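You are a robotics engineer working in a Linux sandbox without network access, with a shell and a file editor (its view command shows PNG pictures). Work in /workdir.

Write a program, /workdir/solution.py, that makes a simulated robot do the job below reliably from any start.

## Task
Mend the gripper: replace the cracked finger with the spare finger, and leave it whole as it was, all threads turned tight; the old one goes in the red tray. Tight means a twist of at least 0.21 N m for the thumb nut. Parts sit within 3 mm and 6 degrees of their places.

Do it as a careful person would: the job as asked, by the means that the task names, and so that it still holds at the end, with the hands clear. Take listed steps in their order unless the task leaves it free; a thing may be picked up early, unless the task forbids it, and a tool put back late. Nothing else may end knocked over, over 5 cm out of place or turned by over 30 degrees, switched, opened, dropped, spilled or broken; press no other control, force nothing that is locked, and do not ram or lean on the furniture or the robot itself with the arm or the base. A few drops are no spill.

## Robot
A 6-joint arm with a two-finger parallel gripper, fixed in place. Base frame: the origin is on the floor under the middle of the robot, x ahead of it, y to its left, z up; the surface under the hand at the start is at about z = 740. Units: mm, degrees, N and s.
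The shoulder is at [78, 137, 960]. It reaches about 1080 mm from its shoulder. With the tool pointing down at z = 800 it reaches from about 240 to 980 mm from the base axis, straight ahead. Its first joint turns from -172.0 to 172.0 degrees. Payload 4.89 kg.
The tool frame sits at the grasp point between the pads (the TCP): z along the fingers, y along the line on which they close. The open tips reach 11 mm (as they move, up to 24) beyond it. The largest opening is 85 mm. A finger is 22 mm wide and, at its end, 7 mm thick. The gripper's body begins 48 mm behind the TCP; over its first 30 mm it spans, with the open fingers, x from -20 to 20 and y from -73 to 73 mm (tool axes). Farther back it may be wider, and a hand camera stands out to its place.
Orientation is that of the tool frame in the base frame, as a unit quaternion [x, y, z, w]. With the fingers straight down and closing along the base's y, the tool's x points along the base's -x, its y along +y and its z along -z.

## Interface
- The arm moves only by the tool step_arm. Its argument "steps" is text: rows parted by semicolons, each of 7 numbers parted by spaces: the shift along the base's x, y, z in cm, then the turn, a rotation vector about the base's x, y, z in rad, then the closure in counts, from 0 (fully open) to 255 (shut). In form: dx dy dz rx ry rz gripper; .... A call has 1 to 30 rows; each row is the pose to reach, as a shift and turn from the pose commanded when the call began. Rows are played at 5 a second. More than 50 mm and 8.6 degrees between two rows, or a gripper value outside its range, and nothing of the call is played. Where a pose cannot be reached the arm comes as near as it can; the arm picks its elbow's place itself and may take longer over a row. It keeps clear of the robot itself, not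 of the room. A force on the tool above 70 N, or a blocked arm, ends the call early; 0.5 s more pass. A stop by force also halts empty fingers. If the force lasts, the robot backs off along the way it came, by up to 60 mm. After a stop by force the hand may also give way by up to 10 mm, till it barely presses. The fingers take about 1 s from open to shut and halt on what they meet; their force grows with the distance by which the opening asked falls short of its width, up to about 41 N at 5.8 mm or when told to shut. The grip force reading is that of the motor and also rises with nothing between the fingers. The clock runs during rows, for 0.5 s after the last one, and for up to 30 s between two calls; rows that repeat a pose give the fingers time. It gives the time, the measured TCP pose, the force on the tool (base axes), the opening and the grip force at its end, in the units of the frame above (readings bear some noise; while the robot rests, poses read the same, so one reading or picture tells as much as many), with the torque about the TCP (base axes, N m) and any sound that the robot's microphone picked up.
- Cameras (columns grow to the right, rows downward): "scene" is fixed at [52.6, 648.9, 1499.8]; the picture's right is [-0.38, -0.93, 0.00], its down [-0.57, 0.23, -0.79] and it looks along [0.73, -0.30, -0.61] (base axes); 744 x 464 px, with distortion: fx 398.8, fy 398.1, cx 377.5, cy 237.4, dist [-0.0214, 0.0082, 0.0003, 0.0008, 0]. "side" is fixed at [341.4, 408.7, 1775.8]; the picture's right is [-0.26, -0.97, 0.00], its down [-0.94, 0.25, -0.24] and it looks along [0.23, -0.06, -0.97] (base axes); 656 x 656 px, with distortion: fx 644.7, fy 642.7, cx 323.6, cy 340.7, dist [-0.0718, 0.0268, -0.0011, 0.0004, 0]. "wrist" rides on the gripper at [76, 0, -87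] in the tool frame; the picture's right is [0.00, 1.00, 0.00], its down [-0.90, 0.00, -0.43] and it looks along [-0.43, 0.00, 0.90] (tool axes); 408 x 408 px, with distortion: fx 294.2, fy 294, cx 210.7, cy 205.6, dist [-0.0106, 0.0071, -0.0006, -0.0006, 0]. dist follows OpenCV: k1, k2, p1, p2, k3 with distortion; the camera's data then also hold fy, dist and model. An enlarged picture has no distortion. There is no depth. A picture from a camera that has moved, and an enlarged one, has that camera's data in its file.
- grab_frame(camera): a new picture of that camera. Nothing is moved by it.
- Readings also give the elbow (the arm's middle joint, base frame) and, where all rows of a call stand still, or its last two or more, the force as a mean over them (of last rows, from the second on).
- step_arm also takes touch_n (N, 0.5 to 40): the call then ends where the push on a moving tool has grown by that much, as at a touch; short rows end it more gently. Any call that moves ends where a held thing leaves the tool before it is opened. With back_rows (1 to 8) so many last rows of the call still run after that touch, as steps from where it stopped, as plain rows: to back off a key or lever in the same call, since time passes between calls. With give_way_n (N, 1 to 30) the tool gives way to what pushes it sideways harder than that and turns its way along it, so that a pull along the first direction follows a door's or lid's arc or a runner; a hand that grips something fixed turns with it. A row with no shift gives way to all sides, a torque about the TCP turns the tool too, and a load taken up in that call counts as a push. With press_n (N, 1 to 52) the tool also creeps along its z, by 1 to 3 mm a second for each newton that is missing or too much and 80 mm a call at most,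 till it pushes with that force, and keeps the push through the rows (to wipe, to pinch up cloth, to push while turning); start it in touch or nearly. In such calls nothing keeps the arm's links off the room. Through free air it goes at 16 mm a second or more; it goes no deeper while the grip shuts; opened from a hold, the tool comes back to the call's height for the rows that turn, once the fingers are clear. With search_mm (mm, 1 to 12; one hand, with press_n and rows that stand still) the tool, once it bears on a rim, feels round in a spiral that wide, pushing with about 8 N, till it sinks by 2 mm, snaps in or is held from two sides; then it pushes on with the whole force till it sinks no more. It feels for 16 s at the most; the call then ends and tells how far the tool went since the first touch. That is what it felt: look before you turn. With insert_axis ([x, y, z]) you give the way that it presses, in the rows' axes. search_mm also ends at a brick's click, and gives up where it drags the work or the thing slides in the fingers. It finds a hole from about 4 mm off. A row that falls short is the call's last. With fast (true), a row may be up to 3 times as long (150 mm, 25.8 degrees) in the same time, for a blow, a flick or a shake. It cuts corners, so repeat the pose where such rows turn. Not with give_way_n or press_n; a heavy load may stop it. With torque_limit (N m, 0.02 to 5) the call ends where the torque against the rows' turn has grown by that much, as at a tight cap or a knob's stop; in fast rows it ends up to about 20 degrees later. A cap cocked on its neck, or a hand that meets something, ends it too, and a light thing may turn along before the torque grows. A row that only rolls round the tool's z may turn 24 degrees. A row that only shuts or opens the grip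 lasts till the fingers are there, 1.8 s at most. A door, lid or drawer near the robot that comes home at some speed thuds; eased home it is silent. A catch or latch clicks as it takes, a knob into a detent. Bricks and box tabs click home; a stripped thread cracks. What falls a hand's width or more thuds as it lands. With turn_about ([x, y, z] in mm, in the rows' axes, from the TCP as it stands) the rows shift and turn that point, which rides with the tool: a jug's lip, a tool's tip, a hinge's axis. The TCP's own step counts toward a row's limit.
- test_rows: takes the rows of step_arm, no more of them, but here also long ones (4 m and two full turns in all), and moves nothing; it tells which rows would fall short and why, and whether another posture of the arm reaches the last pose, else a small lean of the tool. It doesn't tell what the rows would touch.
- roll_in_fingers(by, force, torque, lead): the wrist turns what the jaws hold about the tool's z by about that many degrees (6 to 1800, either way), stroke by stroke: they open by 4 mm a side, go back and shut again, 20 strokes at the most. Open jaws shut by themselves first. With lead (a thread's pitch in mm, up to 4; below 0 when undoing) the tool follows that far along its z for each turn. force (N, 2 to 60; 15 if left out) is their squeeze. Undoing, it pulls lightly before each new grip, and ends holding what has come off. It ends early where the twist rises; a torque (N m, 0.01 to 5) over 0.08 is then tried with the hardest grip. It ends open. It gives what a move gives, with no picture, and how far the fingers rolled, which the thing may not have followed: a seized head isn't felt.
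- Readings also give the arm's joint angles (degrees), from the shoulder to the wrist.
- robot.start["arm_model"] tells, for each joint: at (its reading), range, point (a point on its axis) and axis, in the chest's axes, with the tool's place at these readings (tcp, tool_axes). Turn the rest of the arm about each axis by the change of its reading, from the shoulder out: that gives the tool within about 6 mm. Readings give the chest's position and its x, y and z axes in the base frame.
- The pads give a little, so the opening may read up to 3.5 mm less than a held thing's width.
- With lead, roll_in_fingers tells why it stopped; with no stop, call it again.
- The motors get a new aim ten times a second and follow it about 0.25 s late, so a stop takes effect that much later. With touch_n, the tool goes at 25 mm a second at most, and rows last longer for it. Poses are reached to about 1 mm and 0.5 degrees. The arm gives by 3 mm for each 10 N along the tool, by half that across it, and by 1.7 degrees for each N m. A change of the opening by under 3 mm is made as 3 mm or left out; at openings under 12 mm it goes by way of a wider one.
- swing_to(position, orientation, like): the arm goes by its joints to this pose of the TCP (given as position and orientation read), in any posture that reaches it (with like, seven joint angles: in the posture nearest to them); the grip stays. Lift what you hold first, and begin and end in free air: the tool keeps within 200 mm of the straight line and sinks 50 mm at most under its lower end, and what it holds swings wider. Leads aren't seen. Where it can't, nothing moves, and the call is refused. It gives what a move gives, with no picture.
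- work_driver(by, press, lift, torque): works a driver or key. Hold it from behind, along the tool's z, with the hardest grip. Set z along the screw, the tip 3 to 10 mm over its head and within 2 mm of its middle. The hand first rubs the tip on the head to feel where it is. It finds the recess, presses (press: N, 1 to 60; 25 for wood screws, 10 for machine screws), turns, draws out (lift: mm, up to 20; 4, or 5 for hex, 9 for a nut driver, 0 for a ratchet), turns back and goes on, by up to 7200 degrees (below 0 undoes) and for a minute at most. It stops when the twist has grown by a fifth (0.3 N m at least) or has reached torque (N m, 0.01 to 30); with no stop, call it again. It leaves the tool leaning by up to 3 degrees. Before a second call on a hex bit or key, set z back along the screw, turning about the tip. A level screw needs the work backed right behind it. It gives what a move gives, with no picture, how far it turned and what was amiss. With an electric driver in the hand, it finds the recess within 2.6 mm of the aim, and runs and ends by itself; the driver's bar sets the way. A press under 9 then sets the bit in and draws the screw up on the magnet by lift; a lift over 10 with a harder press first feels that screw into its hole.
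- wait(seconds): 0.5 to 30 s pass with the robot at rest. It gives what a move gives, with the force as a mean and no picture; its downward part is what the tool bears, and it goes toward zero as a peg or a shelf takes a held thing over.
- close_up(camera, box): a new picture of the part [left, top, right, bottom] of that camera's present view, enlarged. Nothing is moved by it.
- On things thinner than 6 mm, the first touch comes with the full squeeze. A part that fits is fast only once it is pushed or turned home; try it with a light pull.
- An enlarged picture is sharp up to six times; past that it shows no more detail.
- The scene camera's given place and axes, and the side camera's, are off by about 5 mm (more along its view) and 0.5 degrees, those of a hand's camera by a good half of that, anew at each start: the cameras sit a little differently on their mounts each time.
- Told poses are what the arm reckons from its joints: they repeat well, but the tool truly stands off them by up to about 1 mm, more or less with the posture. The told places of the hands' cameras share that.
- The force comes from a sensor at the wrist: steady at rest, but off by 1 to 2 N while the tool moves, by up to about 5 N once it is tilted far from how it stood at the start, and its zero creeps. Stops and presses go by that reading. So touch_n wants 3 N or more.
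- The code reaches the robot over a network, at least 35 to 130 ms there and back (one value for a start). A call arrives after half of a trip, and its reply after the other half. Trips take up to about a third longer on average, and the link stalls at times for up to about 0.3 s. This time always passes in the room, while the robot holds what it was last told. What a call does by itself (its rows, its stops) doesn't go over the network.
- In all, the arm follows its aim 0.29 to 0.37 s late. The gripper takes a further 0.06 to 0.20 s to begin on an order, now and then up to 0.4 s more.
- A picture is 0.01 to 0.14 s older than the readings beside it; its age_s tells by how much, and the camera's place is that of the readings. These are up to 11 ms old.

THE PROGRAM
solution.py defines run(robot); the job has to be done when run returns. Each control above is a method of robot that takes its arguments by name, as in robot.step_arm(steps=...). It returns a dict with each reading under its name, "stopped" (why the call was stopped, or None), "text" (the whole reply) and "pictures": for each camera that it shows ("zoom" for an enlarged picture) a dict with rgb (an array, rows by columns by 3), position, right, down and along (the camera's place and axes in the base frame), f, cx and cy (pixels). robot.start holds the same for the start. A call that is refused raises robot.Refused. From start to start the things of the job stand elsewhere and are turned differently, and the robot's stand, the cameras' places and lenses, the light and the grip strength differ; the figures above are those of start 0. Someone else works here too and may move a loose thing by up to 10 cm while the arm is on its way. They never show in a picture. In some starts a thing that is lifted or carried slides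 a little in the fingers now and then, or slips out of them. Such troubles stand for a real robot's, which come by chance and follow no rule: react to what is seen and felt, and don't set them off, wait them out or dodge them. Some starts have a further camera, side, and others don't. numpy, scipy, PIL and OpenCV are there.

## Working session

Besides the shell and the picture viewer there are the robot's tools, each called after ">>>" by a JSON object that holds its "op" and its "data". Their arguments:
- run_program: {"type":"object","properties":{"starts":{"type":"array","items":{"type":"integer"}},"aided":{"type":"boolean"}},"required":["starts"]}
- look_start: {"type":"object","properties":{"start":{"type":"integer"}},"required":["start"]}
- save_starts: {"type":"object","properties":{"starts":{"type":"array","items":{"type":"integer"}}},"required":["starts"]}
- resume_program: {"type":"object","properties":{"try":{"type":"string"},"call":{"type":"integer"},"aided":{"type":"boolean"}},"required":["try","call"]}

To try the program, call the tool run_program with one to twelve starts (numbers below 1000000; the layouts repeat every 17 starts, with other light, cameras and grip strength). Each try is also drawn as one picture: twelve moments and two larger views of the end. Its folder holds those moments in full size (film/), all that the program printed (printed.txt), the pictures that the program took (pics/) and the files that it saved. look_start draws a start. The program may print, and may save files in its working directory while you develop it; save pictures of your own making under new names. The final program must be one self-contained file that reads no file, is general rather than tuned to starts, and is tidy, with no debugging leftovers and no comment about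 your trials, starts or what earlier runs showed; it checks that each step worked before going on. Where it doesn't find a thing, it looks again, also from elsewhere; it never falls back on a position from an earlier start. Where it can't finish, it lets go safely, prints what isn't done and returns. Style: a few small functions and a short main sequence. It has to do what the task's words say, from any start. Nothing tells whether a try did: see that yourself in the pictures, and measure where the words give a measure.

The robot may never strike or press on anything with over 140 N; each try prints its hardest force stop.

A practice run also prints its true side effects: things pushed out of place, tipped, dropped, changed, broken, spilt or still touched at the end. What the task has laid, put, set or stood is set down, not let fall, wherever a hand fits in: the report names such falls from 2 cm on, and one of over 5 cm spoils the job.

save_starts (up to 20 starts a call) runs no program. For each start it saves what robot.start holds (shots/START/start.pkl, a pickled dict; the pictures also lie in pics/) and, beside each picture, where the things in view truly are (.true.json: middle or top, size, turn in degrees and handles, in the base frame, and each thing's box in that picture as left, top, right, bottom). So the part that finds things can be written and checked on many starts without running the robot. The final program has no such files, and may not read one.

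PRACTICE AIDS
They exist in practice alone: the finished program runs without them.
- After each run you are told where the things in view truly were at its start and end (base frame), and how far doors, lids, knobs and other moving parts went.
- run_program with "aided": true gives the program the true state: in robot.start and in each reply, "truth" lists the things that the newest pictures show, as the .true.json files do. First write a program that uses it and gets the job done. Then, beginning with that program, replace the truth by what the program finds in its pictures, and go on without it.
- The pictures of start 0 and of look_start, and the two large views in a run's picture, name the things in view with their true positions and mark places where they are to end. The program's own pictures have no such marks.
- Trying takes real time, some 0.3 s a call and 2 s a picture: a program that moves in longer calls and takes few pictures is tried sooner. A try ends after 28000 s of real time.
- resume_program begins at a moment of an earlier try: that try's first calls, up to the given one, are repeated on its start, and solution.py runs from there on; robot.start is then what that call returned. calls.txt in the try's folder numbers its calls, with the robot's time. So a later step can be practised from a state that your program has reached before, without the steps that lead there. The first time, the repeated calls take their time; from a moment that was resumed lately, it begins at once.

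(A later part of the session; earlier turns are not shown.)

```bash
cd /workdir && sed -n 288,362p src/c_hand.py 2>/dev/null | head -5; grep -n "^def search" -A 70 src/d_job.py | sed -n 1,75p; cat x_move.py; cat build.sh; cat src/z_dev.py
```

```text
116:def search(hand, part, near):
117-    """Look all over the table and the rail for a part, however it lies."""
118-    for place in vantages(near):
119-        found = clumps(part, survey(hand, part, place), place)
120-        for clump in sorted(found, key=lambda clump: norm(clump[:3, 3] - near)):
121-            views = look_round(hand, part, clump[:3, 3])
122-            pose = best_fit(part, [*guesses_for(part, clump, views), hand.seats[part]], views)
123-            if pose is not None:
124-                return pose
125-    raise Trouble(f"the {part.name} was not found")
126-
127-
128-def locate(hand, part):
129-    """The part's pose. One that is not held in place by the rail is looked at anew."""
130-    pose = hand.places.pop(part, None)
131-    if pose is None:
132-        return search(hand, part, hand.last_place)
133-    if on_rail(pose):
134-        return pose
135-    grip = choose_grip(hand, part, pose)
136-    hand.move(grip.width + GAPE)
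137-    hand.travel(at(z=70) @ grip.tool)
138-    seen = best_fit(part, [pose], [close_look(hand, part, middle_of(part, pose))], (6, 6, 1, 0, 0, 10))
139-    return search(hand, part, pose[:3, 3]) if seen is None else seen
140-
141-
142-def find_tray(hand):
143-    last = hand.places.pop(RED_TRAY, at(-230))
144-    for place in vantages(last[:3, 3]):
145-        survey(hand, None, place)
146-        if RED_TRAY in hand.places:
147-            return hand.places[RED_TRAY]
148-    raise Trouble("the red tray was not found")
149-
150-
151-def is_in_tray(hand, part):
152-    tray = find_tray(hand)
153-    hand.places[part] = locate(hand, part)
154-    points = apply(inv(tray) @ hand.places[part], part.shape.points)
155-    return (abs(points).max(0) < (64, 54, 70)).all()
156-
157-
158-# ---------------------------------------------------------------- choosing grips
159-
160-# stance: a frame at the part's middle whose z is about upward; plain: whether it is the grip for the part's next move
161-Grip = namedtuple("Grip", "tool width stance plain")
162-
163-
164-def room_for(hand, part, points):
165-    return (hand.surroundings(part) + LEAFLET).distance(points).min()
166-
167-
168-def strain(hand, tool):
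169-    """How much the wrist's roll counts against that pose of the tool."""
170-    return abs(wrap(yaw_of(tool @ DOWN) - hand.facing)) / 100 if abs(hand.posture(tool)[1]) < 160 else np.inf
171-
172-
173-def tray_place(hand, tray):
174-    """Where the cracked finger can stand in the tray, clear of its walls and with room for the hand."""
175-    held = inv(above(at(), 38))
176-    points = np.vstack([hand_shape(32).points[::3], apply(held, CRACKED.shape.points[::8])])
177-
178-    def merit(pose):
179-        tool = at(z=-40) @ hand.within_reach(at(z=40) @ pose @ inv(held))
180-        return (min(room_for(hand, CRACKED, apply(tool, points)), 14) - strain(hand, tool)
181-                - norm(pose[:2, 3] - tray[:2, 3]) / 5 - tilt_of(tool @ DOWN) / 2)
182-
183-    return max((tray @ at(x, y, TRAY_FLOOR, yaw) for x in range(-32, 33, 8) for y in range(-24, 25, 8)
184-                for yaw in range(0, 360, 30)), key=merit)
185-
186-


# ---- development only: act on stale places, as if things had been moved after the last look
_DONE = set(); _RNG = []
def _shift(lo, hi):
    if not _RNG: _RNG.append(np.random.default_rng(int(abs(_H[0].origin[:2, 3]).sum() * 1000)))
    a, r = _RNG[0].uniform(0, 2 * np.pi), _RNG[0].uniform(lo, hi)
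    return r * np.cos(a), r * np.sin(a)
_locate0, _tray_place0 = locate, tray_place
def locate(hand, part):
    pose = _locate0(hand, part)
    if pose[2, 3] < 20 and part not in _DONE and part is not CRACKED:
        _DONE.add(part); x, y = _shift(8, 30)
        if part is PLATE: x, y = _shift(50, 100)[0], _shift(0, 9)[0]
        _log('## STALE', part.name, round(x), round(y)); pose = at(x, y) @ pose
    return pose
def tray_place(hand, tray):
    if RED_TRAY not in _DONE:
        _DONE.add(RED_TRAY); x, y = _shift(40, 80); y = -abs(y); _log('## STALE tray', round(x), round(y))
        tray = at(x, y) @ tray; hand.places[RED_TRAY] = tray
    return _tray_place0(hand, tray)
#!/bin/sh
cd /workdir
cat src/a_geometry.py src/b_vision.py src/c_hand.py src/d_job.py > core.py
if [ "$1" = final ]; then cp core.py solution.py; else cat core.py src/z_dev.py > solution.py; fi
python -m py_compile solution.py && wc -l solution.py


# ---- development logger (not part of the final program)
from builtins import print as _print
import pickle as _pk, time as _tm, traceback as _tb, sys as _sys
np.set_printoptions(precision=2, suppress=True, linewidth=220)
_LOG = open('log.txt', 'w'); _VIEWS = []; _T0 = _tm.time(); _H = [None]; _CALLS = []; _REPLAY = None
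def _log(*a):
    _print(*a, file=_LOG); _LOG.flush()
def _p(T):
    return 'None' if T is None else '[%.2f %.2f %.2f | yaw %.2f zx %.2f zy %.2f]' % (*T[:3, 3], yaw_of(T), np.degrees(np.arcsin(T[0, 2])), np.degrees(np.arcsin(T[1, 2])))
def _who(n=2):
    f = _sys._getframe(n); names = []
    while f and len(names) < 3:
        if not f.f_code.co_name.startswith(('_', '<')): names.append(f.f_code.co_name)
        f = f.f_back
    return '/'.join(reversed(names))
class _Robot:
    def __init__(s, r): s.r = r; s.n = 0; s.Refused = r.Refused; s.truth = None; s.old = []; s.start = r.start
    def replay(s, path, n):
        calls = _pk.load(open(path, 'rb')); s.start = calls[0]; s.old = calls[1:n + 1]
    def __getattr__(s, k):
        def _call(**kw):
            s.n += 1
            h = _H[0]
            if s.n <= len(s.old):
                ok, r = s.old[s.n - 1]; assert ok == k, (s.n, ok, k)
            else: r = getattr(s.r, k)(**kw)
            _CALLS.append((k, r))
            if k == 'step_arm':
                T = inv(h.origin) @ frame(r['position'], Rotation.from_quat(r['orientation']).as_rotvec(degrees=True))
                extra = [l for l in r['text'].split('\n') if any(w in l for w in ('sound', 'heard', 'short', 'thud', 'click'))]
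                _log('%d t%.0f %s r%d %s %s F%s M%s w%.1f g%.0f %s %s' % (s.n, r['time_s'], _who(), kw['steps'].count(';') + 1, {a: b for a, b in kw.items() if a != 'steps'} or '', _p(T @ DOWN), r['ft_force'], r['moment'], r['gripper_width'], r['grasp_force'], 'STOP ' + str(r['stopped']) if r['stopped'] else '', extra or ''))
            elif k == 'swing_to': _log('%d swing_to' % s.n, r['joint angles'], r['stopped'])
            elif 'pictures' in r:
                t = r.get('truth'); s.truth = t['things'] if isinstance(t, dict) else t
                pic = list(r['pictures'].values())[0]
                _VIEWS.append(dict(n=s.n, who=_who(), pic={a: b for a, b in pic.items() if a != 'rgb'}, origin=h.origin, mount=h.mount, tool=h.pose, width=h.reading['gripper_width'], truth=s.truth, gain=h.gain, places={p.name: q for p, q in h.places.items()}))
                cv2.imwrite('x_%03d.png' % s.n, pic['rgb'][:, :, ::-1])
                _log('%d %s %s' % (s.n, k, _who()))
            return r
        return _call
_init = Hand.__init__
def _hand_init(s, robot):
    _H[0] = s; _init(s, robot)
Hand.__init__ = _hand_init
def _truth(name, near):
    h = _H[0]; out = []
    for t in h.robot.truth or []:
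        if t['name'] in name:
            c = apply(inv(h.origin), t['centre']); out.append((norm(c - near), 'truth centre %s yaw %.0f tilt %s z %s' % (c, wrap(t['yaw'] - yaw_of(h.origin)), t['tilt'], np.subtract(t['foot_top_z'], TABLE))))
    return min(out)[1] if out else ''
_best_fit = best_fit
def best_fit(part, guesses, views, slack=(8, 8, 8, 8, 8, 10), *a, **k):
    t = _tm.time(); pose = _best_fit(part, guesses, views, slack, *a, **k)
    _VIEWS[-1].setdefault('fits', []).append(dict(part=part.name, guesses=guesses, slack=slack, pose=pose, views=len(views)))
    _log('    fit %s %s tilt %.0f agree %s (%.1fs) %s' % (part.name, _p(pose), -1 if pose is None else tilt_of(pose), np.array([view.agreement(part.shape, part.tone, guesses[0] if pose is None else pose) for view in views]), _tm.time() - t, _truth(part.name, guesses[0][:3, 3])))
    return pose
def _traced(name):
    f = globals()[name]
    def _g(*a, **k):
        _log('>> %s %s real %.0f' % (name, [x.name if hasattr(x, 'name') else _p(x) if getattr(x, 'shape', 0) == (4, 4) else 'plain %s w%d %s' % (x.plain, x.width, _p(x.tool @ DOWN)) if isinstance(x, Grip) else '' for x in a[1:]], _tm.time() - _T0))
        r = f(*a, **k)
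        _log('<< %s %s' % (name, _p(_H[0].held @ DOWN) if name == 'grasp' else _p(r) if isinstance(r, np.ndarray) and r.shape == (4, 4) else r))
        if name == 'find_parking': _log('   ', [_p(q) for q in _H[0].parking.values()])
        if name == 'search': _log('    trays', [_p(_H[0].places.get(t)) for t in (RED_TRAY, GREEN_TRAY)])
        if name == 'calibrate': _log('   origin', _p(_H[0].origin), 'mount', _H[0].mount[:3, 3], turn_of(_H[0].mount))
        return r
    _g.__name__ = name; globals()[name] = _g
for _n in 'find_rail calibrate find_parking find_tray turn_over tray_place search grasp turn_up slide_of is_in_tray lower is_seated take_off discard put_on refit screw_on run_down tighten'.split():
    if _n in globals(): _traced(_n)
def print(*a):
    _log('!!', *a); _print(*a)
def _restore(r, d, n, lost):
    """State of an earlier try at call n, for resume_program."""
    now = r.start; r.start = _pk.load(open('/workdir/runs/%s/calls.pkl' % d, 'rb'))[0]
    v = [v for v in _pk.load(open('/workdir/runs/%s/views.pkl' % d, 'rb')) if v['n'] <= n][-1]
    h = Hand(r); h.reading = now; h.work_in(inv(h.origin) @ v['origin']); h.aim = h.pose; h.opening = now['gripper_width']
    h.mount, h.gain = v['mount'], v['gain']
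    known = {p.name: p for p in (*NUTS, PLATE, SPARE, CRACKED, RED_TRAY, GREEN_TRAY, *STAND)}
    h.places = {known.get(k, SPARE._replace(name=k)): q for k, q in v['places'].items()}
    h.places.update(dict.fromkeys(STAND, at()))
    h.seats = {nut: at(x, 0, NUT_SEAT, h.facing) for nut, x in zip(NUTS, STUDS)}
    h.seats.update({PLATE: at(0, 0, PLATE_SEAT, h.facing), CRACKED: at(65, 0, FINGER_SEAT, h.facing), SPARE: at(65, 0, FINGER_SEAT, h.facing)})
    h.seats.update({p: at(round(q[0, 3] / 65) * 65, 0, FINGER_SEAT, h.facing) for p, q in h.places.items() if p.name.startswith('finger')})
    h.places.pop(lost, None); h.last_place = h.pose[:3, 3]
    return h
_run = run
def run(robot):
    r = _Robot(robot)
    if _REPLAY: r.replay(*_REPLAY)
    try:
        _run(r)
        if '_after' in globals(): _after(_H[0])
    except Exception: _log(_tb.format_exc()); _print(_tb.format_exc()[-200:])
    finally:
        _pk.dump(_VIEWS, open('views.pkl', 'wb')); _pk.dump([r.start] + _CALLS, open('calls.pkl', 'wb')); print('calls', r.n, 'sim', _H[0].reading['time_s'], 'real %.0f' % (_tm.time() - _T0))
```

```bash
cd /workdir && ./build.sh && cat x_move.py >> solution.py && python -m py_compile solution.py
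```

```text
1255 solution.py
```

>>> {"op": "run_program", "data": {"starts": [14,7,1,15,13,16,12,4], "aided": true}}

```text
start 14: the program ran to its end; ended at 1908 s after 808 calls; force stops 0; side effects: none; picture: runs/031_start14/film.png
truly, at the start (base frame, mm): blue finger middle [640.0, 380.0, 820.0], turned -90.0 degrees; blue finger middle [640.0, 315.0, 820.0], turned -90.0 degrees; blue finger middle [640.0, 250.0, 820.0], turned -90.0 degrees; spare finger middle [696.0, -46.0, 772.0], turned -83.0 degrees; blue finger middle [640.0, 120.0, 820.0], turned -90.0 degrees; keeper plate middle [640.0, 250.0, 809.0], turned -90.0 degrees; thumb nut middle [640.0, 428.0, 815.0], turned -90.0 degrees; thumb nut middle [640.0, 72.0, 815.0], turned -90.0 degrees; cracked finger middle [640.0, 185.0, 820.0], turned -90.0 degrees; red tray top [682.0, 509.0, 744.0], turned -20.0 degrees
truly, at the end (base frame, mm): blue finger middle [640.0, 380.0, 820.0], turned -90.0 degrees; blue finger middle [640.0, 315.0, 820.0], turned -90.0 degrees; blue finger middle [640.0, 250.0, 820.0], turned -90.0 degrees; spare finger middle [640.0, 185.0, 820.0], turned -90.0 degrees; blue finger middle [640.0, 120.0, 820.0], turned -90.0 degrees; keeper plate middle [380.0, 185.0, 747.0], turned -90.0 degrees; thumb nut middle [475.0, 360.0, 749.0], turned -68.0 degrees; thumb nut middle [474.0, 140.0, 749.0], turned -67.0 degrees; cracked finger middle [683.0, 509.0, 772.0], turned -80.0 degrees; red tray top [682.0, 509.0, 744.0], turned -20.0 degrees
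Setback: the cracked finger does not go into its place.
Setback: the keeper plate is not gripped at its middle.
Setback: the keeper plate has shifted in the fingers.
Setback: the keeper plate does not go into its place.
Setback: the finger no. 5 could not be gripped.
Setback: the finger no. 5 did not get to its place.
Setback: the finger no. 5 has shifted in the fingers.
Setback: the keeper plate has shifted in the fingers.
Stopped: it went wrong too often. Not done: refit the keeper plate, screw on the left thumb nut, screw on the right thumb nut.
calls 808 sim 1908.4 real 1874

start 7: the program ran to its end; ended at 1668 s after 666 calls; force stops 0; side effects: none; picture: runs/031_start7/film.png
truly, at the start (base frame, mm): blue finger middle [690.0, 580.0, 820.0], turned -90.0 degrees; blue finger middle [690.0, 515.0, 820.0], turned -90.0 degrees; blue finger middle [690.0, 450.0, 820.0], turned -90.0 degrees; spare finger middle [737.0, 142.0, 772.0], turned -119.0 degrees; blue finger middle [690.0, 320.0, 820.0], turned -90.0 degrees; keeper plate middle [690.0, 450.0, 809.0], turned -90.0 degrees; thumb nut middle [690.0, 628.0, 815.0], turned -90.0 degrees; thumb nut middle [690.0, 272.0, 815.0], turned -90.0 degrees; cracked finger middle [690.0, 385.0, 820.0], turned -90.0 degrees; red tray top [587.0, 605.0, 744.0], turned -38.0 degrees; red tray middle [587.0, 605.0, 750.0], turned -38.0 degrees
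truly, at the end (base frame, mm): blue finger middle [690.0, 580.0, 820.0], turned -90.0 degrees; blue finger middle [690.0, 515.0, 820.0], turned -90.0 degrees; blue finger middle [690.0, 450.0, 820.0], turned -90.0 degrees; spare finger middle [690.0, 385.0, 820.0], turned -90.0 degrees; blue finger middle [690.0, 320.0, 820.0], turned -90.0 degrees; keeper plate middle [690.0, 450.0, 809.0], turned -90.0 degrees; thumb nut middle [690.0, 628.0, 815.0], turned -91.0 degrees; thumb nut middle [690.0, 272.0, 815.0], turned 143.0 degrees; cracked finger middle [587.0, 606.0, 772.0], turned -98.0 degrees; red tray top [587.0, 605.0, 744.0], turned -38.0 degrees; green tray middle [737.0, 142.0, 750.0], turned -119.0 degrees; leaflet middle [948.0, 490.0, 873.0], turned -90.0 degrees; red tray middle [587.0, 605.0, 750.0], turned -38.0 degrees
Setback: the cracked finger does not go into its place.
Setback: the spare finger has shifted in the fingers.
Setback: the keeper plate is not gripped at its middle.
Setback: the keeper plate did not get to its place.
Setback: the left thumb nut could not be gripped.
Setback: the right thumb nut could not be gripped.
The gripper is mended.
calls 666 sim 1667.9 real 1698

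start 1: the program ran to its end; ended at 1458 s after 571 calls; force stops 0; side effects: none; picture: runs/031_start1/film.png
truly, at the start (base frame, mm): blue finger middle [740.0, 80.0, 820.0], turned -90.0 degrees; blue finger middle [740.0, 15.0, 820.0], turned -90.0 degrees; blue finger middle [740.0, -50.0, 820.0], turned -90.0 degrees; spare finger middle [781.0, -385.0, 772.0], turned -78.0 degrees; blue finger middle [740.0, -180.0, 820.0], turned -90.0 degrees; keeper plate middle [740.0, -50.0, 809.0], turned -90.0 degrees; thumb nut middle [740.0, 128.0, 815.0], turned -90.0 degrees; thumb nut middle [740.0, -228.0, 815.0], turned -90.0 degrees; cracked finger middle [740.0, -115.0, 820.0], turned -90.0 degrees; red tray top [716.0, 159.0, 744.0], turned 146.0 degrees; red tray middle [716.0, 159.0, 750.0], turned 146.0 degrees
truly, at the end (base frame, mm): blue finger middle [740.0, 80.0, 820.0], turned -90.0 degrees; blue finger middle [740.0, 15.0, 820.0], turned -90.0 degrees; blue finger middle [740.0, -50.0, 820.0], turned -90.0 degrees; spare finger middle [740.0, -115.0, 820.0], turned -90.0 degrees; blue finger middle [740.0, -180.0, 820.0], turned -90.0 degrees; keeper plate middle [740.0, -50.0, 809.0], turned -90.0 degrees; thumb nut middle [740.0, 128.0, 815.0], turned -93.0 degrees; thumb nut middle [740.0, -228.0, 815.0], turned -62.0 degrees; cracked finger middle [701.0, 180.0, 772.0], turned -63.0 degrees; red tray top [716.0, 159.0, 744.0], turned 146.0 degrees; green tray middle [781.0, -385.0, 750.0], turned -78.0 degrees; leaflet middle [930.0, -60.0, 873.0], turned -87.0 degrees
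Setback: the cracked finger does not go into its place.
Setback: the spare finger could not be gripped.
Setback: the keeper plate is not gripped at its middle.
Setback: the left thumb nut could not be gripped.
Setback: the right thumb nut could not be gripped.
The gripper is mended.
calls 571 sim 1457.7 real 1470

start 15: the program ran to its end; ended at 1989 s after 853 calls; force stops 0; side effects: none; picture: runs/031_start15/film.png
truly, at the start (base frame, mm): blue finger middle [640.0, 430.0, 820.0], turned -90.0 degrees; blue finger middle [640.0, 365.0, 820.0], turned -90.0 degrees; blue finger middle [640.0, 300.0, 820.0], turned -90.0 degrees; spare finger middle [525.0, 65.0, 772.0], turned -88.0 degrees; blue finger middle [640.0, 170.0, 820.0], turned -90.0 degrees; keeper plate middle [640.0, 300.0, 809.0], turned -90.0 degrees; thumb nut middle [640.0, 478.0, 815.0], turned -90.0 degrees; thumb nut middle [640.0, 122.0, 815.0], turned -90.0 degrees; cracked finger middle [640.0, 235.0, 820.0], turned -90.0 degrees
truly, at the end (base frame, mm): blue finger middle [640.0, 430.0, 820.0], turned -90.0 degrees; blue finger middle [640.0, 365.0, 820.0], turned -90.0 degrees; blue finger middle [640.0, 300.0, 820.0], turned -90.0 degrees; spare finger middle [640.0, 235.0, 820.0], turned -90.0 degrees; blue finger middle [640.0, 170.0, 820.0], turned -90.0 degrees; keeper plate middle [380.0, 367.0, 747.0], turned -90.0 degrees; thumb nut middle [474.0, 409.0, 749.0], turned -67.0 degrees; thumb nut middle [474.0, 190.0, 749.0], turned -69.0 degrees; cracked finger middle [693.0, 497.0, 772.0], turned -178.0 degrees; green tray middle [525.0, 65.0, 750.0], turned -88.0 degrees; red tray middle [674.0, 495.0, 750.0], turned 31.0 degrees
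Setback: the keeper plate did not get to its place.
Setback: the cracked finger does not go into its place.
Setback: the spare finger could not be gripped.
Setback: the keeper plate does not go into its place.
Setback: the keeper plate has shifted in the fingers.
Setback: the keeper plate does not go into its place.
Setback: the keeper plate does not go into its place.
Setback: the keeper plate has shifted in the fingers.
Setback: the keeper plate does not go into its place.
Setback: the keeper plate does not go into its place.
Stopped: it went wrong too often. Not done: refit the keeper plate, screw on the left thumb nut, screw on the right thumb nut.
calls 853 sim 1989.0 real 1936

start 13: the program ran to its end; ended at 1902 s after 806 calls; force stops 0; side effects: none; picture: runs/031_start13/film.png
truly, at the start (base frame, mm): blue finger middle [380.0, -640.0, 820.0], turned 180.0 degrees; blue finger middle [315.0, -640.0, 820.0], turned 180.0 degrees; blue finger middle [250.0, -640.0, 820.0], turned 180.0 degrees; spare finger middle [48.0, -515.0, 772.0], turned -149.0 degrees; blue finger middle [120.0, -640.0, 820.0], turned 180.0 degrees; keeper plate middle [250.0, -640.0, 809.0], turned 180.0 degrees; thumb nut middle [428.0, -640.0, 815.0], turned -180.0 degrees; thumb nut middle [72.0, -640.0, 815.0], turned -180.0 degrees; cracked finger middle [185.0, -640.0, 820.0], turned 180.0 degrees; red tray top [464.0, -625.0, 744.0], turned 144.0 degrees
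truly, at the end (base frame, mm): blue finger middle [380.0, -640.0, 820.0], turned -180.0 degrees; blue finger middle [315.0, -640.0, 820.0], turned 180.0 degrees; blue finger middle [250.0, -640.0, 820.0], turned -180.0 degrees; spare finger middle [185.0, -640.0, 820.0], turned -180.0 degrees; blue finger middle [120.0, -640.0, 820.0], turned 180.0 degrees; keeper plate middle [185.0, -380.0, 747.0], turned 180.0 degrees; thumb nut middle [361.0, -474.0, 749.0], turned -158.0 degrees; thumb nut middle [154.0, -464.0, 749.0], turned -158.0 degrees; cracked finger middle [487.0, -634.0, 772.0], turned -7.0 degrees; red tray top [464.0, -625.0, 744.0], turned 144.0 degrees; green tray middle [48.0, -515.0, 750.0], turned -149.0 degrees; red tray middle [464.0, -625.0, 750.0], turned 144.0 degrees
Setback: the cracked finger does not go into its place.
Setback: the spare finger could not be gripped.
Setback: the keeper plate is not gripped at its middle.
Setback: the keeper plate does not go into its place.
Setback: the keeper plate does not go into its place.
Setback: the keeper plate does not go into its place.
Setback: the keeper plate does not go into its place.
Setback: the keeper plate does not go into its place.
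Setback: the keeper plate does not go into its place.
Stopped: it went wrong too often. Not done: refit the keeper plate, screw on the left thumb nut, screw on the right thumb nut.
calls 806 sim 1901.7 real 1956

start 16: the program ran to its end; ended at 2109 s after 897 calls; force stops 0; side effects: none; picture: runs/031_start16/film.png
truly, at the start (base frame, mm): blue finger middle [640.0, 430.0, 820.0], turned -90.0 degrees; blue finger middle [640.0, 365.0, 820.0], turned -90.0 degrees; blue finger middle [640.0, 300.0, 820.0], turned -90.0 degrees; spare finger middle [542.0, 35.0, 772.0], turned -116.0 degrees; blue finger middle [640.0, 170.0, 820.0], turned -90.0 degrees; keeper plate middle [640.0, 300.0, 809.0], turned -90.0 degrees; thumb nut middle [640.0, 478.0, 815.0], turned -90.0 degrees; thumb nut middle [640.0, 122.0, 815.0], turned -90.0 degrees; cracked finger middle [640.0, 235.0, 820.0], turned -90.0 degrees; red tray top [714.0, 520.0, 744.0], turned -96.0 degrees; green tray middle [542.0, 35.0, 750.0], turned -116.0 degrees
truly, at the end (base frame, mm): blue finger middle [640.0, 430.0, 820.0], turned -90.0 degrees; blue finger middle [640.0, 365.0, 820.0], turned -90.0 degrees; blue finger middle [640.0, 300.0, 820.0], turned -90.0 degrees; spare finger middle [640.0, 235.0, 820.0], turned -90.0 degrees; blue finger middle [640.0, 170.0, 820.0], turned -90.0 degrees; keeper plate middle [640.0, 299.0, 809.0], turned -90.0 degrees; thumb nut middle [640.0, 478.0, 815.0], turned -88.0 degrees; thumb nut middle [640.0, 122.0, 815.0], turned -63.0 degrees; cracked finger middle [688.0, 485.0, 772.0], turned 174.0 degrees; red tray top [714.0, 520.0, 744.0], turned -96.0 degrees; green tray middle [413.0, 44.0, 750.0], turned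 -101.0 degrees; leaflet middle [915.0, 269.0, 873.0], turned -85.0 degrees
Setback: the keeper plate is not gripped at its middle.
Setback: the keeper plate does not go into its place.
Setback: the keeper plate has shifted in the fingers.
Setback: the keeper plate has shifted in the fingers.
Setback: the keeper plate does not go into its place.
Setback: the keeper plate does not go into its place.
Setback: the left thumb nut could not be gripped.
Setback: the right thumb nut could not be gripped.
The gripper is mended.
calls 897 sim 2109.3 real 2067

start 12: the program ran to its end; ended at 1618 s after 715 calls; force stops 0; side effects: none; picture: runs/031_start12/film.png
truly, at the start (base frame, mm): blue finger middle [740.0, 480.0, 820.0], turned -90.0 degrees; blue finger middle [740.0, 415.0, 820.0], turned -90.0 degrees; blue finger middle [740.0, 350.0, 820.0], turned -90.0 degrees; spare finger middle [675.0, 125.0, 772.0], turned -52.0 degrees; blue finger middle [740.0, 220.0, 820.0], turned -90.0 degrees; keeper plate middle [740.0, 350.0, 809.0], turned -90.0 degrees; thumb nut middle [740.0, 528.0, 815.0], turned -90.0 degrees; thumb nut middle [740.0, 172.0, 815.0], turned -90.0 degrees; cracked finger middle [740.0, 285.0, 820.0], turned -90.0 degrees; red tray top [663.0, 571.0, 744.0], turned 88.0 degrees; green tray middle [675.0, 125.0, 750.0], turned -52.0 degrees
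truly, at the end (base frame, mm): blue finger middle [740.0, 480.0, 820.0], turned -90.0 degrees; blue finger middle [740.0, 415.0, 820.0], turned -90.0 degrees; blue finger middle [740.0, 350.0, 820.0], turned -90.0 degrees; spare finger middle [740.0, 285.0, 820.0], turned -90.0 degrees; blue finger middle [740.0, 220.0, 820.0], turned -90.0 degrees; keeper plate middle [480.0, 285.0, 747.0], turned -90.0 degrees; thumb nut middle [574.0, 461.0, 749.0], turned -68.0 degrees; thumb nut middle [573.0, 239.0, 749.0], turned -70.0 degrees; cracked finger middle [655.0, 529.0, 772.0], turned -92.0 degrees; red tray top [663.0, 570.0, 744.0], turned 88.0 degrees; red tray middle [663.0, 570.0, 750.0], turned 88.0 degrees; green tray middle [675.0, 125.0, 750.0], turned -52.0 degrees
Setback: the spare finger could not be gripped.
Setback: the keeper plate is not gripped at its middle.
Setback: the keeper plate does not go into its place.
Setback: the keeper plate has shifted in the fingers.
Setback: the keeper plate does not go into its place.
Setback: the keeper plate has shifted in the fingers.
Setback: the keeper plate does not go into its place.
Setback: the keeper plate has shifted in the fingers.
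Stopped: it went wrong too often. Not done: refit the keeper plate, screw on the left thumb nut, screw on the right thumb nut.
calls 715 sim 1617.8 real 1575

start 4: the program ran to its end; ended at 1462 s after 610 calls; force stops 0; side effects: none; picture: runs/031_start4/film.png
truly, at the start (base frame, mm): blue finger middle [640.0, 480.0, 820.0], turned -90.0 degrees; blue finger middle [640.0, 415.0, 820.0], turned -90.0 degrees; blue finger middle [640.0, 350.0, 820.0], turned -90.0 degrees; spare finger middle [750.0, 72.0, 772.0], turned -123.0 degrees; blue finger middle [640.0, 220.0, 820.0], turned -90.0 degrees; keeper plate middle [640.0, 350.0, 809.0], turned -90.0 degrees; thumb nut middle [640.0, 528.0, 815.0], turned -90.0 degrees; thumb nut middle [640.0, 172.0, 815.0], turned -90.0 degrees; cracked finger middle [640.0, 285.0, 820.0], turned -90.0 degrees; red tray top [545.0, 543.0, 744.0], turned 94.0 degrees
truly, at the end (base frame, mm): blue finger middle [640.0, 480.0, 820.0], turned -90.0 degrees; blue finger middle [640.0, 415.0, 820.0], turned -90.0 degrees; blue finger middle [640.0, 350.0, 820.0], turned -90.0 degrees; spare finger middle [640.0, 285.0, 820.0], turned -90.0 degrees; blue finger middle [640.0, 220.0, 820.0], turned -90.0 degrees; keeper plate middle [640.0, 350.0, 809.0], turned -90.0 degrees; thumb nut middle [640.0, 528.0, 815.0], turned -91.0 degrees; thumb nut middle [640.0, 172.0, 815.0], turned -90.0 degrees; cracked finger middle [545.0, 544.0, 772.0], turned -86.0 degrees; red tray top [545.0, 543.0, 744.0], turned 94.0 degrees; green tray middle [750.0, 72.0, 750.0], turned -123.0 degrees; leaflet middle [866.0, 441.0, 873.0], turned -90.0 degrees
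Setback: the cracked finger does not go into its place.
Setback: the spare finger has shifted in the fingers.
Setback: the spare finger did not get to its place.
Setback: the keeper plate is not gripped at its middle.
Setback: the right thumb nut could not be gripped.
The gripper is mended.
calls 610 sim 1462.4 real 1554
```

```bash
cd /workdir; for s in 13; do grep -v "^[0-9]* t[0-9]* \|grab_frame\|close_up" runs/031_start$s/log.txt | sed -n '/>> refit/,$p' | cut -c1-230 | head -90; done
```

```text
>> refit ['keeper plate'] real 792
>> is_seated ['finger no. 1'] real 792
    fit finger no. 1 [-129.93 0.09 52.34 | yaw -179.88 zx -0.05 zy -0.04] tilt 0 agree [0.89 0.89 0.71] (0.5s) 
<< is_seated True
>> is_seated ['finger no. 2'] real 805
    fit finger no. 2 [-64.99 -0.19 51.99 | yaw -179.87 zx -0.07 zy 0.03] tilt 0 agree [0.86 0.88 0.76] (0.4s) 
<< is_seated True
>> is_seated ['finger no. 3'] real 817
    fit finger no. 3 [-0.15 0.15 52.14 | yaw -179.94 zx 0.04 zy -0.02] tilt 0 agree [0.88 0.9  0.75] (0.4s) 
<< is_seated True
>> is_seated ['finger no. 5'] real 829
    fit finger no. 5 [129.93 0.04 52.14 | yaw 179.98 zx -0.06 zy -0.06] tilt 0 agree [0.84 0.9  0.86] (0.9s) 
<< is_seated True
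>> is_seated ['spare finger'] real 840
    fit spare finger [65.16 0.40 52.13 | yaw -179.70 zx 0.03 zy -0.03] tilt 0 agree [0.91 0.83 0.88] (0.4s) truth centre [64.81 -0.04 80.  ] yaw 0 tilt 0 z [ 52. 108.]
<< is_seated True
>> put_on ['keeper plate'] real 851
    fit keeper plate [0.30 -259.10 -0.13 | yaw 179.53 zx 0.00 zy 0.00] tilt 0 agree [0.91] (0.3s) truth centre [  -0.1  -259.06    7.  ] yaw 0 tilt 0 z [ 0. 14.]
## STALE keeper plate -54 -4
>> grasp ['keeper plate', '[-53.53 -263.24 -0.13 | yaw 179.53 zx 0.00 zy 0.00]', '[-53.53 -263.24 24.03 | yaw -0.47 zx 0.00 zy 0.00]', ''] real 857
<< grasp [0.00 0.00 24.16 | yaw -0.00 zx -0.00 zy 0.00]
>> slide_of [] real 867
    fit keeper plate [-64.84 -263.15 -0.49 | yaw -179.94 zx -0.04 zy -0.33] tilt 0 agree [0.91] (1.3s) truth centre [  -0.09 -264.06    7.  ] yaw 0 tilt 0 z [ 0. 14.]
<< slide_of [-10.9  -0.    0. ]
!! Setback: the keeper plate is not gripped at its middle.
>> lower ['[0.00 -260.00 0.00 | yaw 180.00 zx 0.00 zy 0.00]', ''] real 875
<< lower 0.9427030685562698
>> find_parking [] real 886
<< find_parking None
    ['[0.00 -260.00 0.00 | yaw 180.00 zx 0.00 zy 0.00]', '[0.00 -150.00 0.00 | yaw 180.00 zx 0.00 zy 0.00]', '[-166.00 -166.00 0.00 | yaw 180.00 zx 0.00 zy 0.00]', '[90.00 -118.00 0.00 | yaw 180.00 zx 0.00 zy 0.00]', '[0.00 -150.0
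>> refit ['keeper plate'] real 901
>> is_seated ['finger no. 1'] real 901
    fit finger no. 1 [-129.92 -0.06 52.38 | yaw -179.88 zx -0.03 zy -0.00] tilt 0 agree [0.88 0.93 0.81] (0.3s) 
<< is_seated True
>> is_seated ['finger no. 2'] real 913
    fit finger no. 2 [-64.99 -0.22 52.15 | yaw -179.92 zx 0.05 zy 0.04] tilt 0 agree [0.86 0.89 0.76] (0.5s) 
<< is_seated True
>> is_seated ['finger no. 3'] real 926
    fit finger no. 3 [0.26 -0.21 52.28 | yaw -179.93 zx -0.02 zy 0.03] tilt 0 agree [0.9  0.93 0.76] (0.4s) 
<< is_seated True
>> is_seated ['finger no. 5'] real 939
    fit finger no. 5 [129.91 0.04 52.06 | yaw 179.97 zx -0.05 zy -0.04] tilt 0 agree [0.84 0.92 0.77] (0.4s) 
<< is_seated True
>> is_seated ['spare finger'] real 951
    fit spare finger [65.20 0.34 52.37 | yaw -179.74 zx 0.09 zy -0.01] tilt 0 agree [0.9  0.86 0.85] (0.3s) truth centre [64.81 -0.04 80.  ] yaw 0 tilt 0 z [ 52. 108.]
<< is_seated True
>> put_on ['keeper plate'] real 963
    fit keeper plate [-11.68 -259.34 0.17 | yaw -179.95 zx 0.00 zy 0.00] tilt 0 agree [0.67] (0.3s) truth centre [  52.91 -260.04    7.  ] yaw 0 tilt 0 z [ 0. 14.]
>> grasp ['keeper plate', '[-11.68 -259.34 0.17 | yaw -179.95 zx 0.00 zy 0.00]', '[-11.68 -259.34 24.33 | yaw 0.05 zx 0.00 zy 0.00]', ''] real 969
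<< grasp [0.00 0.00 24.16 | yaw 0.00 zx -0.00 zy 0.00]
>> slide_of [] real 980
    fit keeper plate [-11.99 -259.58 -0.37 | yaw -179.93 zx -0.28 zy 0.01] tilt 0 agree [0.91] (1.4s) truth centre [  52.91 -260.04    7.  ] yaw 0 tilt 0 z [ 0. 14.]
<< slide_of [-0. -0.  0.]
>> slide_of [] real 995
    fit keeper plate [-0.36 0.28 120.06 | yaw -179.93 zx -0.25 zy -0.46] tilt 1 agree [0.9] (1.5s) truth centre [ 64.81  -0.04 128.  ] yaw 0 tilt 0 z [120. 135.]
<< slide_of [-0. -0.  0.]
>> lower ['[0.00 0.00 62.00 | yaw 180.00 zx 0.00 zy 0.00]', ''] real 998
<< lower 34.44270306855627
>> slide_of [] real 1009
    fit keeper plate [-0.83 0.09 119.02 | yaw -179.68 zx -0.17 zy 0.06] tilt 0 agree [0.61] (1.5s) truth centre [ 64.81  -0.04 125.  ] yaw 0 tilt 4 z [105. 145.]
<< slide_of [-0.    0.    3.22]
>> lower ['[-1.20 0.00 62.00 | yaw 180.00 zx 0.00 zy 0.00]', ''] real 1012
<< lower 25.824296750048077
>> slide_of [] real 1025
    fit keeper plate [-2.77 -0.44 120.90 | yaw -179.85 zx 0.28 zy -0.09] tilt 0 agree [0.48] (1.0s) truth centre [ 62.81  -1.04 123.  ] yaw 0 tilt 8 z [ 90. 157.]
<< slide_of [-0. -0.  0.]
>> lower ['[1.20 -0.00 62.00 | yaw 180.00 zx 0.00 zy 0.00]', ''] real 1027
<< lower 31.124296750048032
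>> slide_of [] real 1039
    fit keeper plate [-0.91 -0.24 121.60 | yaw -179.75 zx 0.66 zy -0.14] tilt 1 agree [0.55] (1.2s) truth centre [ 64.81  -0.04 126.  ] yaw 0 tilt 6 z [ 99. 153.]
<< slide_of [-0.  0. -0.]
>> lower ['[-0.00 -1.00 62.00 | yaw 180.00 zx 0.00 zy 0.00]', ''] real 1041
<< lower 31.224296750048055
>> slide_of [] real 1052
    fit keeper plate [-0.96 -0.22 121.92 | yaw -179.71 zx 0.71 zy -0.05] tilt 1 agree [0.55] (1.3s) truth centre [ 64.81  -0.04 126.  ] yaw 0 tilt 6 z [ 99. 152.]
<< slide_of [-0.  0. -0.]
>> lower ['[0.00 1.00 62.00 | yaw 180.00 zx 0.00 zy 0.00]', ''] real 1054
<< lower 32.02429675004801
!! Setback: the keeper plate does not go into its place.
>> lower ['[0.00 -260.00 0.00 | yaw 180.00 zx 0.00 zy 0.00]', ''] real 1075
<< lower -3.3757032499519646
>> find_parking [] real 1087
<< find_parking None
    ['[0.00 -260.00 0.00 | yaw 180.00 zx 0.00 zy 0.00]', '[0.00 -150.00 0.00 | yaw 180.00 zx 0.00 zy 0.00]', '[-166.00 -166.00 0.00 | yaw 180.00 zx 0.00 zy 0.00]', '[90.00 -118.00 0.00 | yaw 180.00 zx 0.00 zy 0.00]', '[0.00 -150.0
>> refit ['keeper plate'] real 1104
>> is_seated ['finger no. 1'] real 1104
    fit finger no. 1 [-129.74 0.01 52.25 | yaw -179.86 zx -0.02 zy 0.03] tilt 0 agree [0.88 0.88 0.78] (0.4s) 
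<< is_seated True
>> is_seated ['finger no. 2'] real 1116
    fit finger no. 2 [-65.11 0.09 52.32 | yaw -179.76 zx -0.05 zy 0.01] tilt 0 agree [0.91 0.88 0.79] (0.4s) 
```

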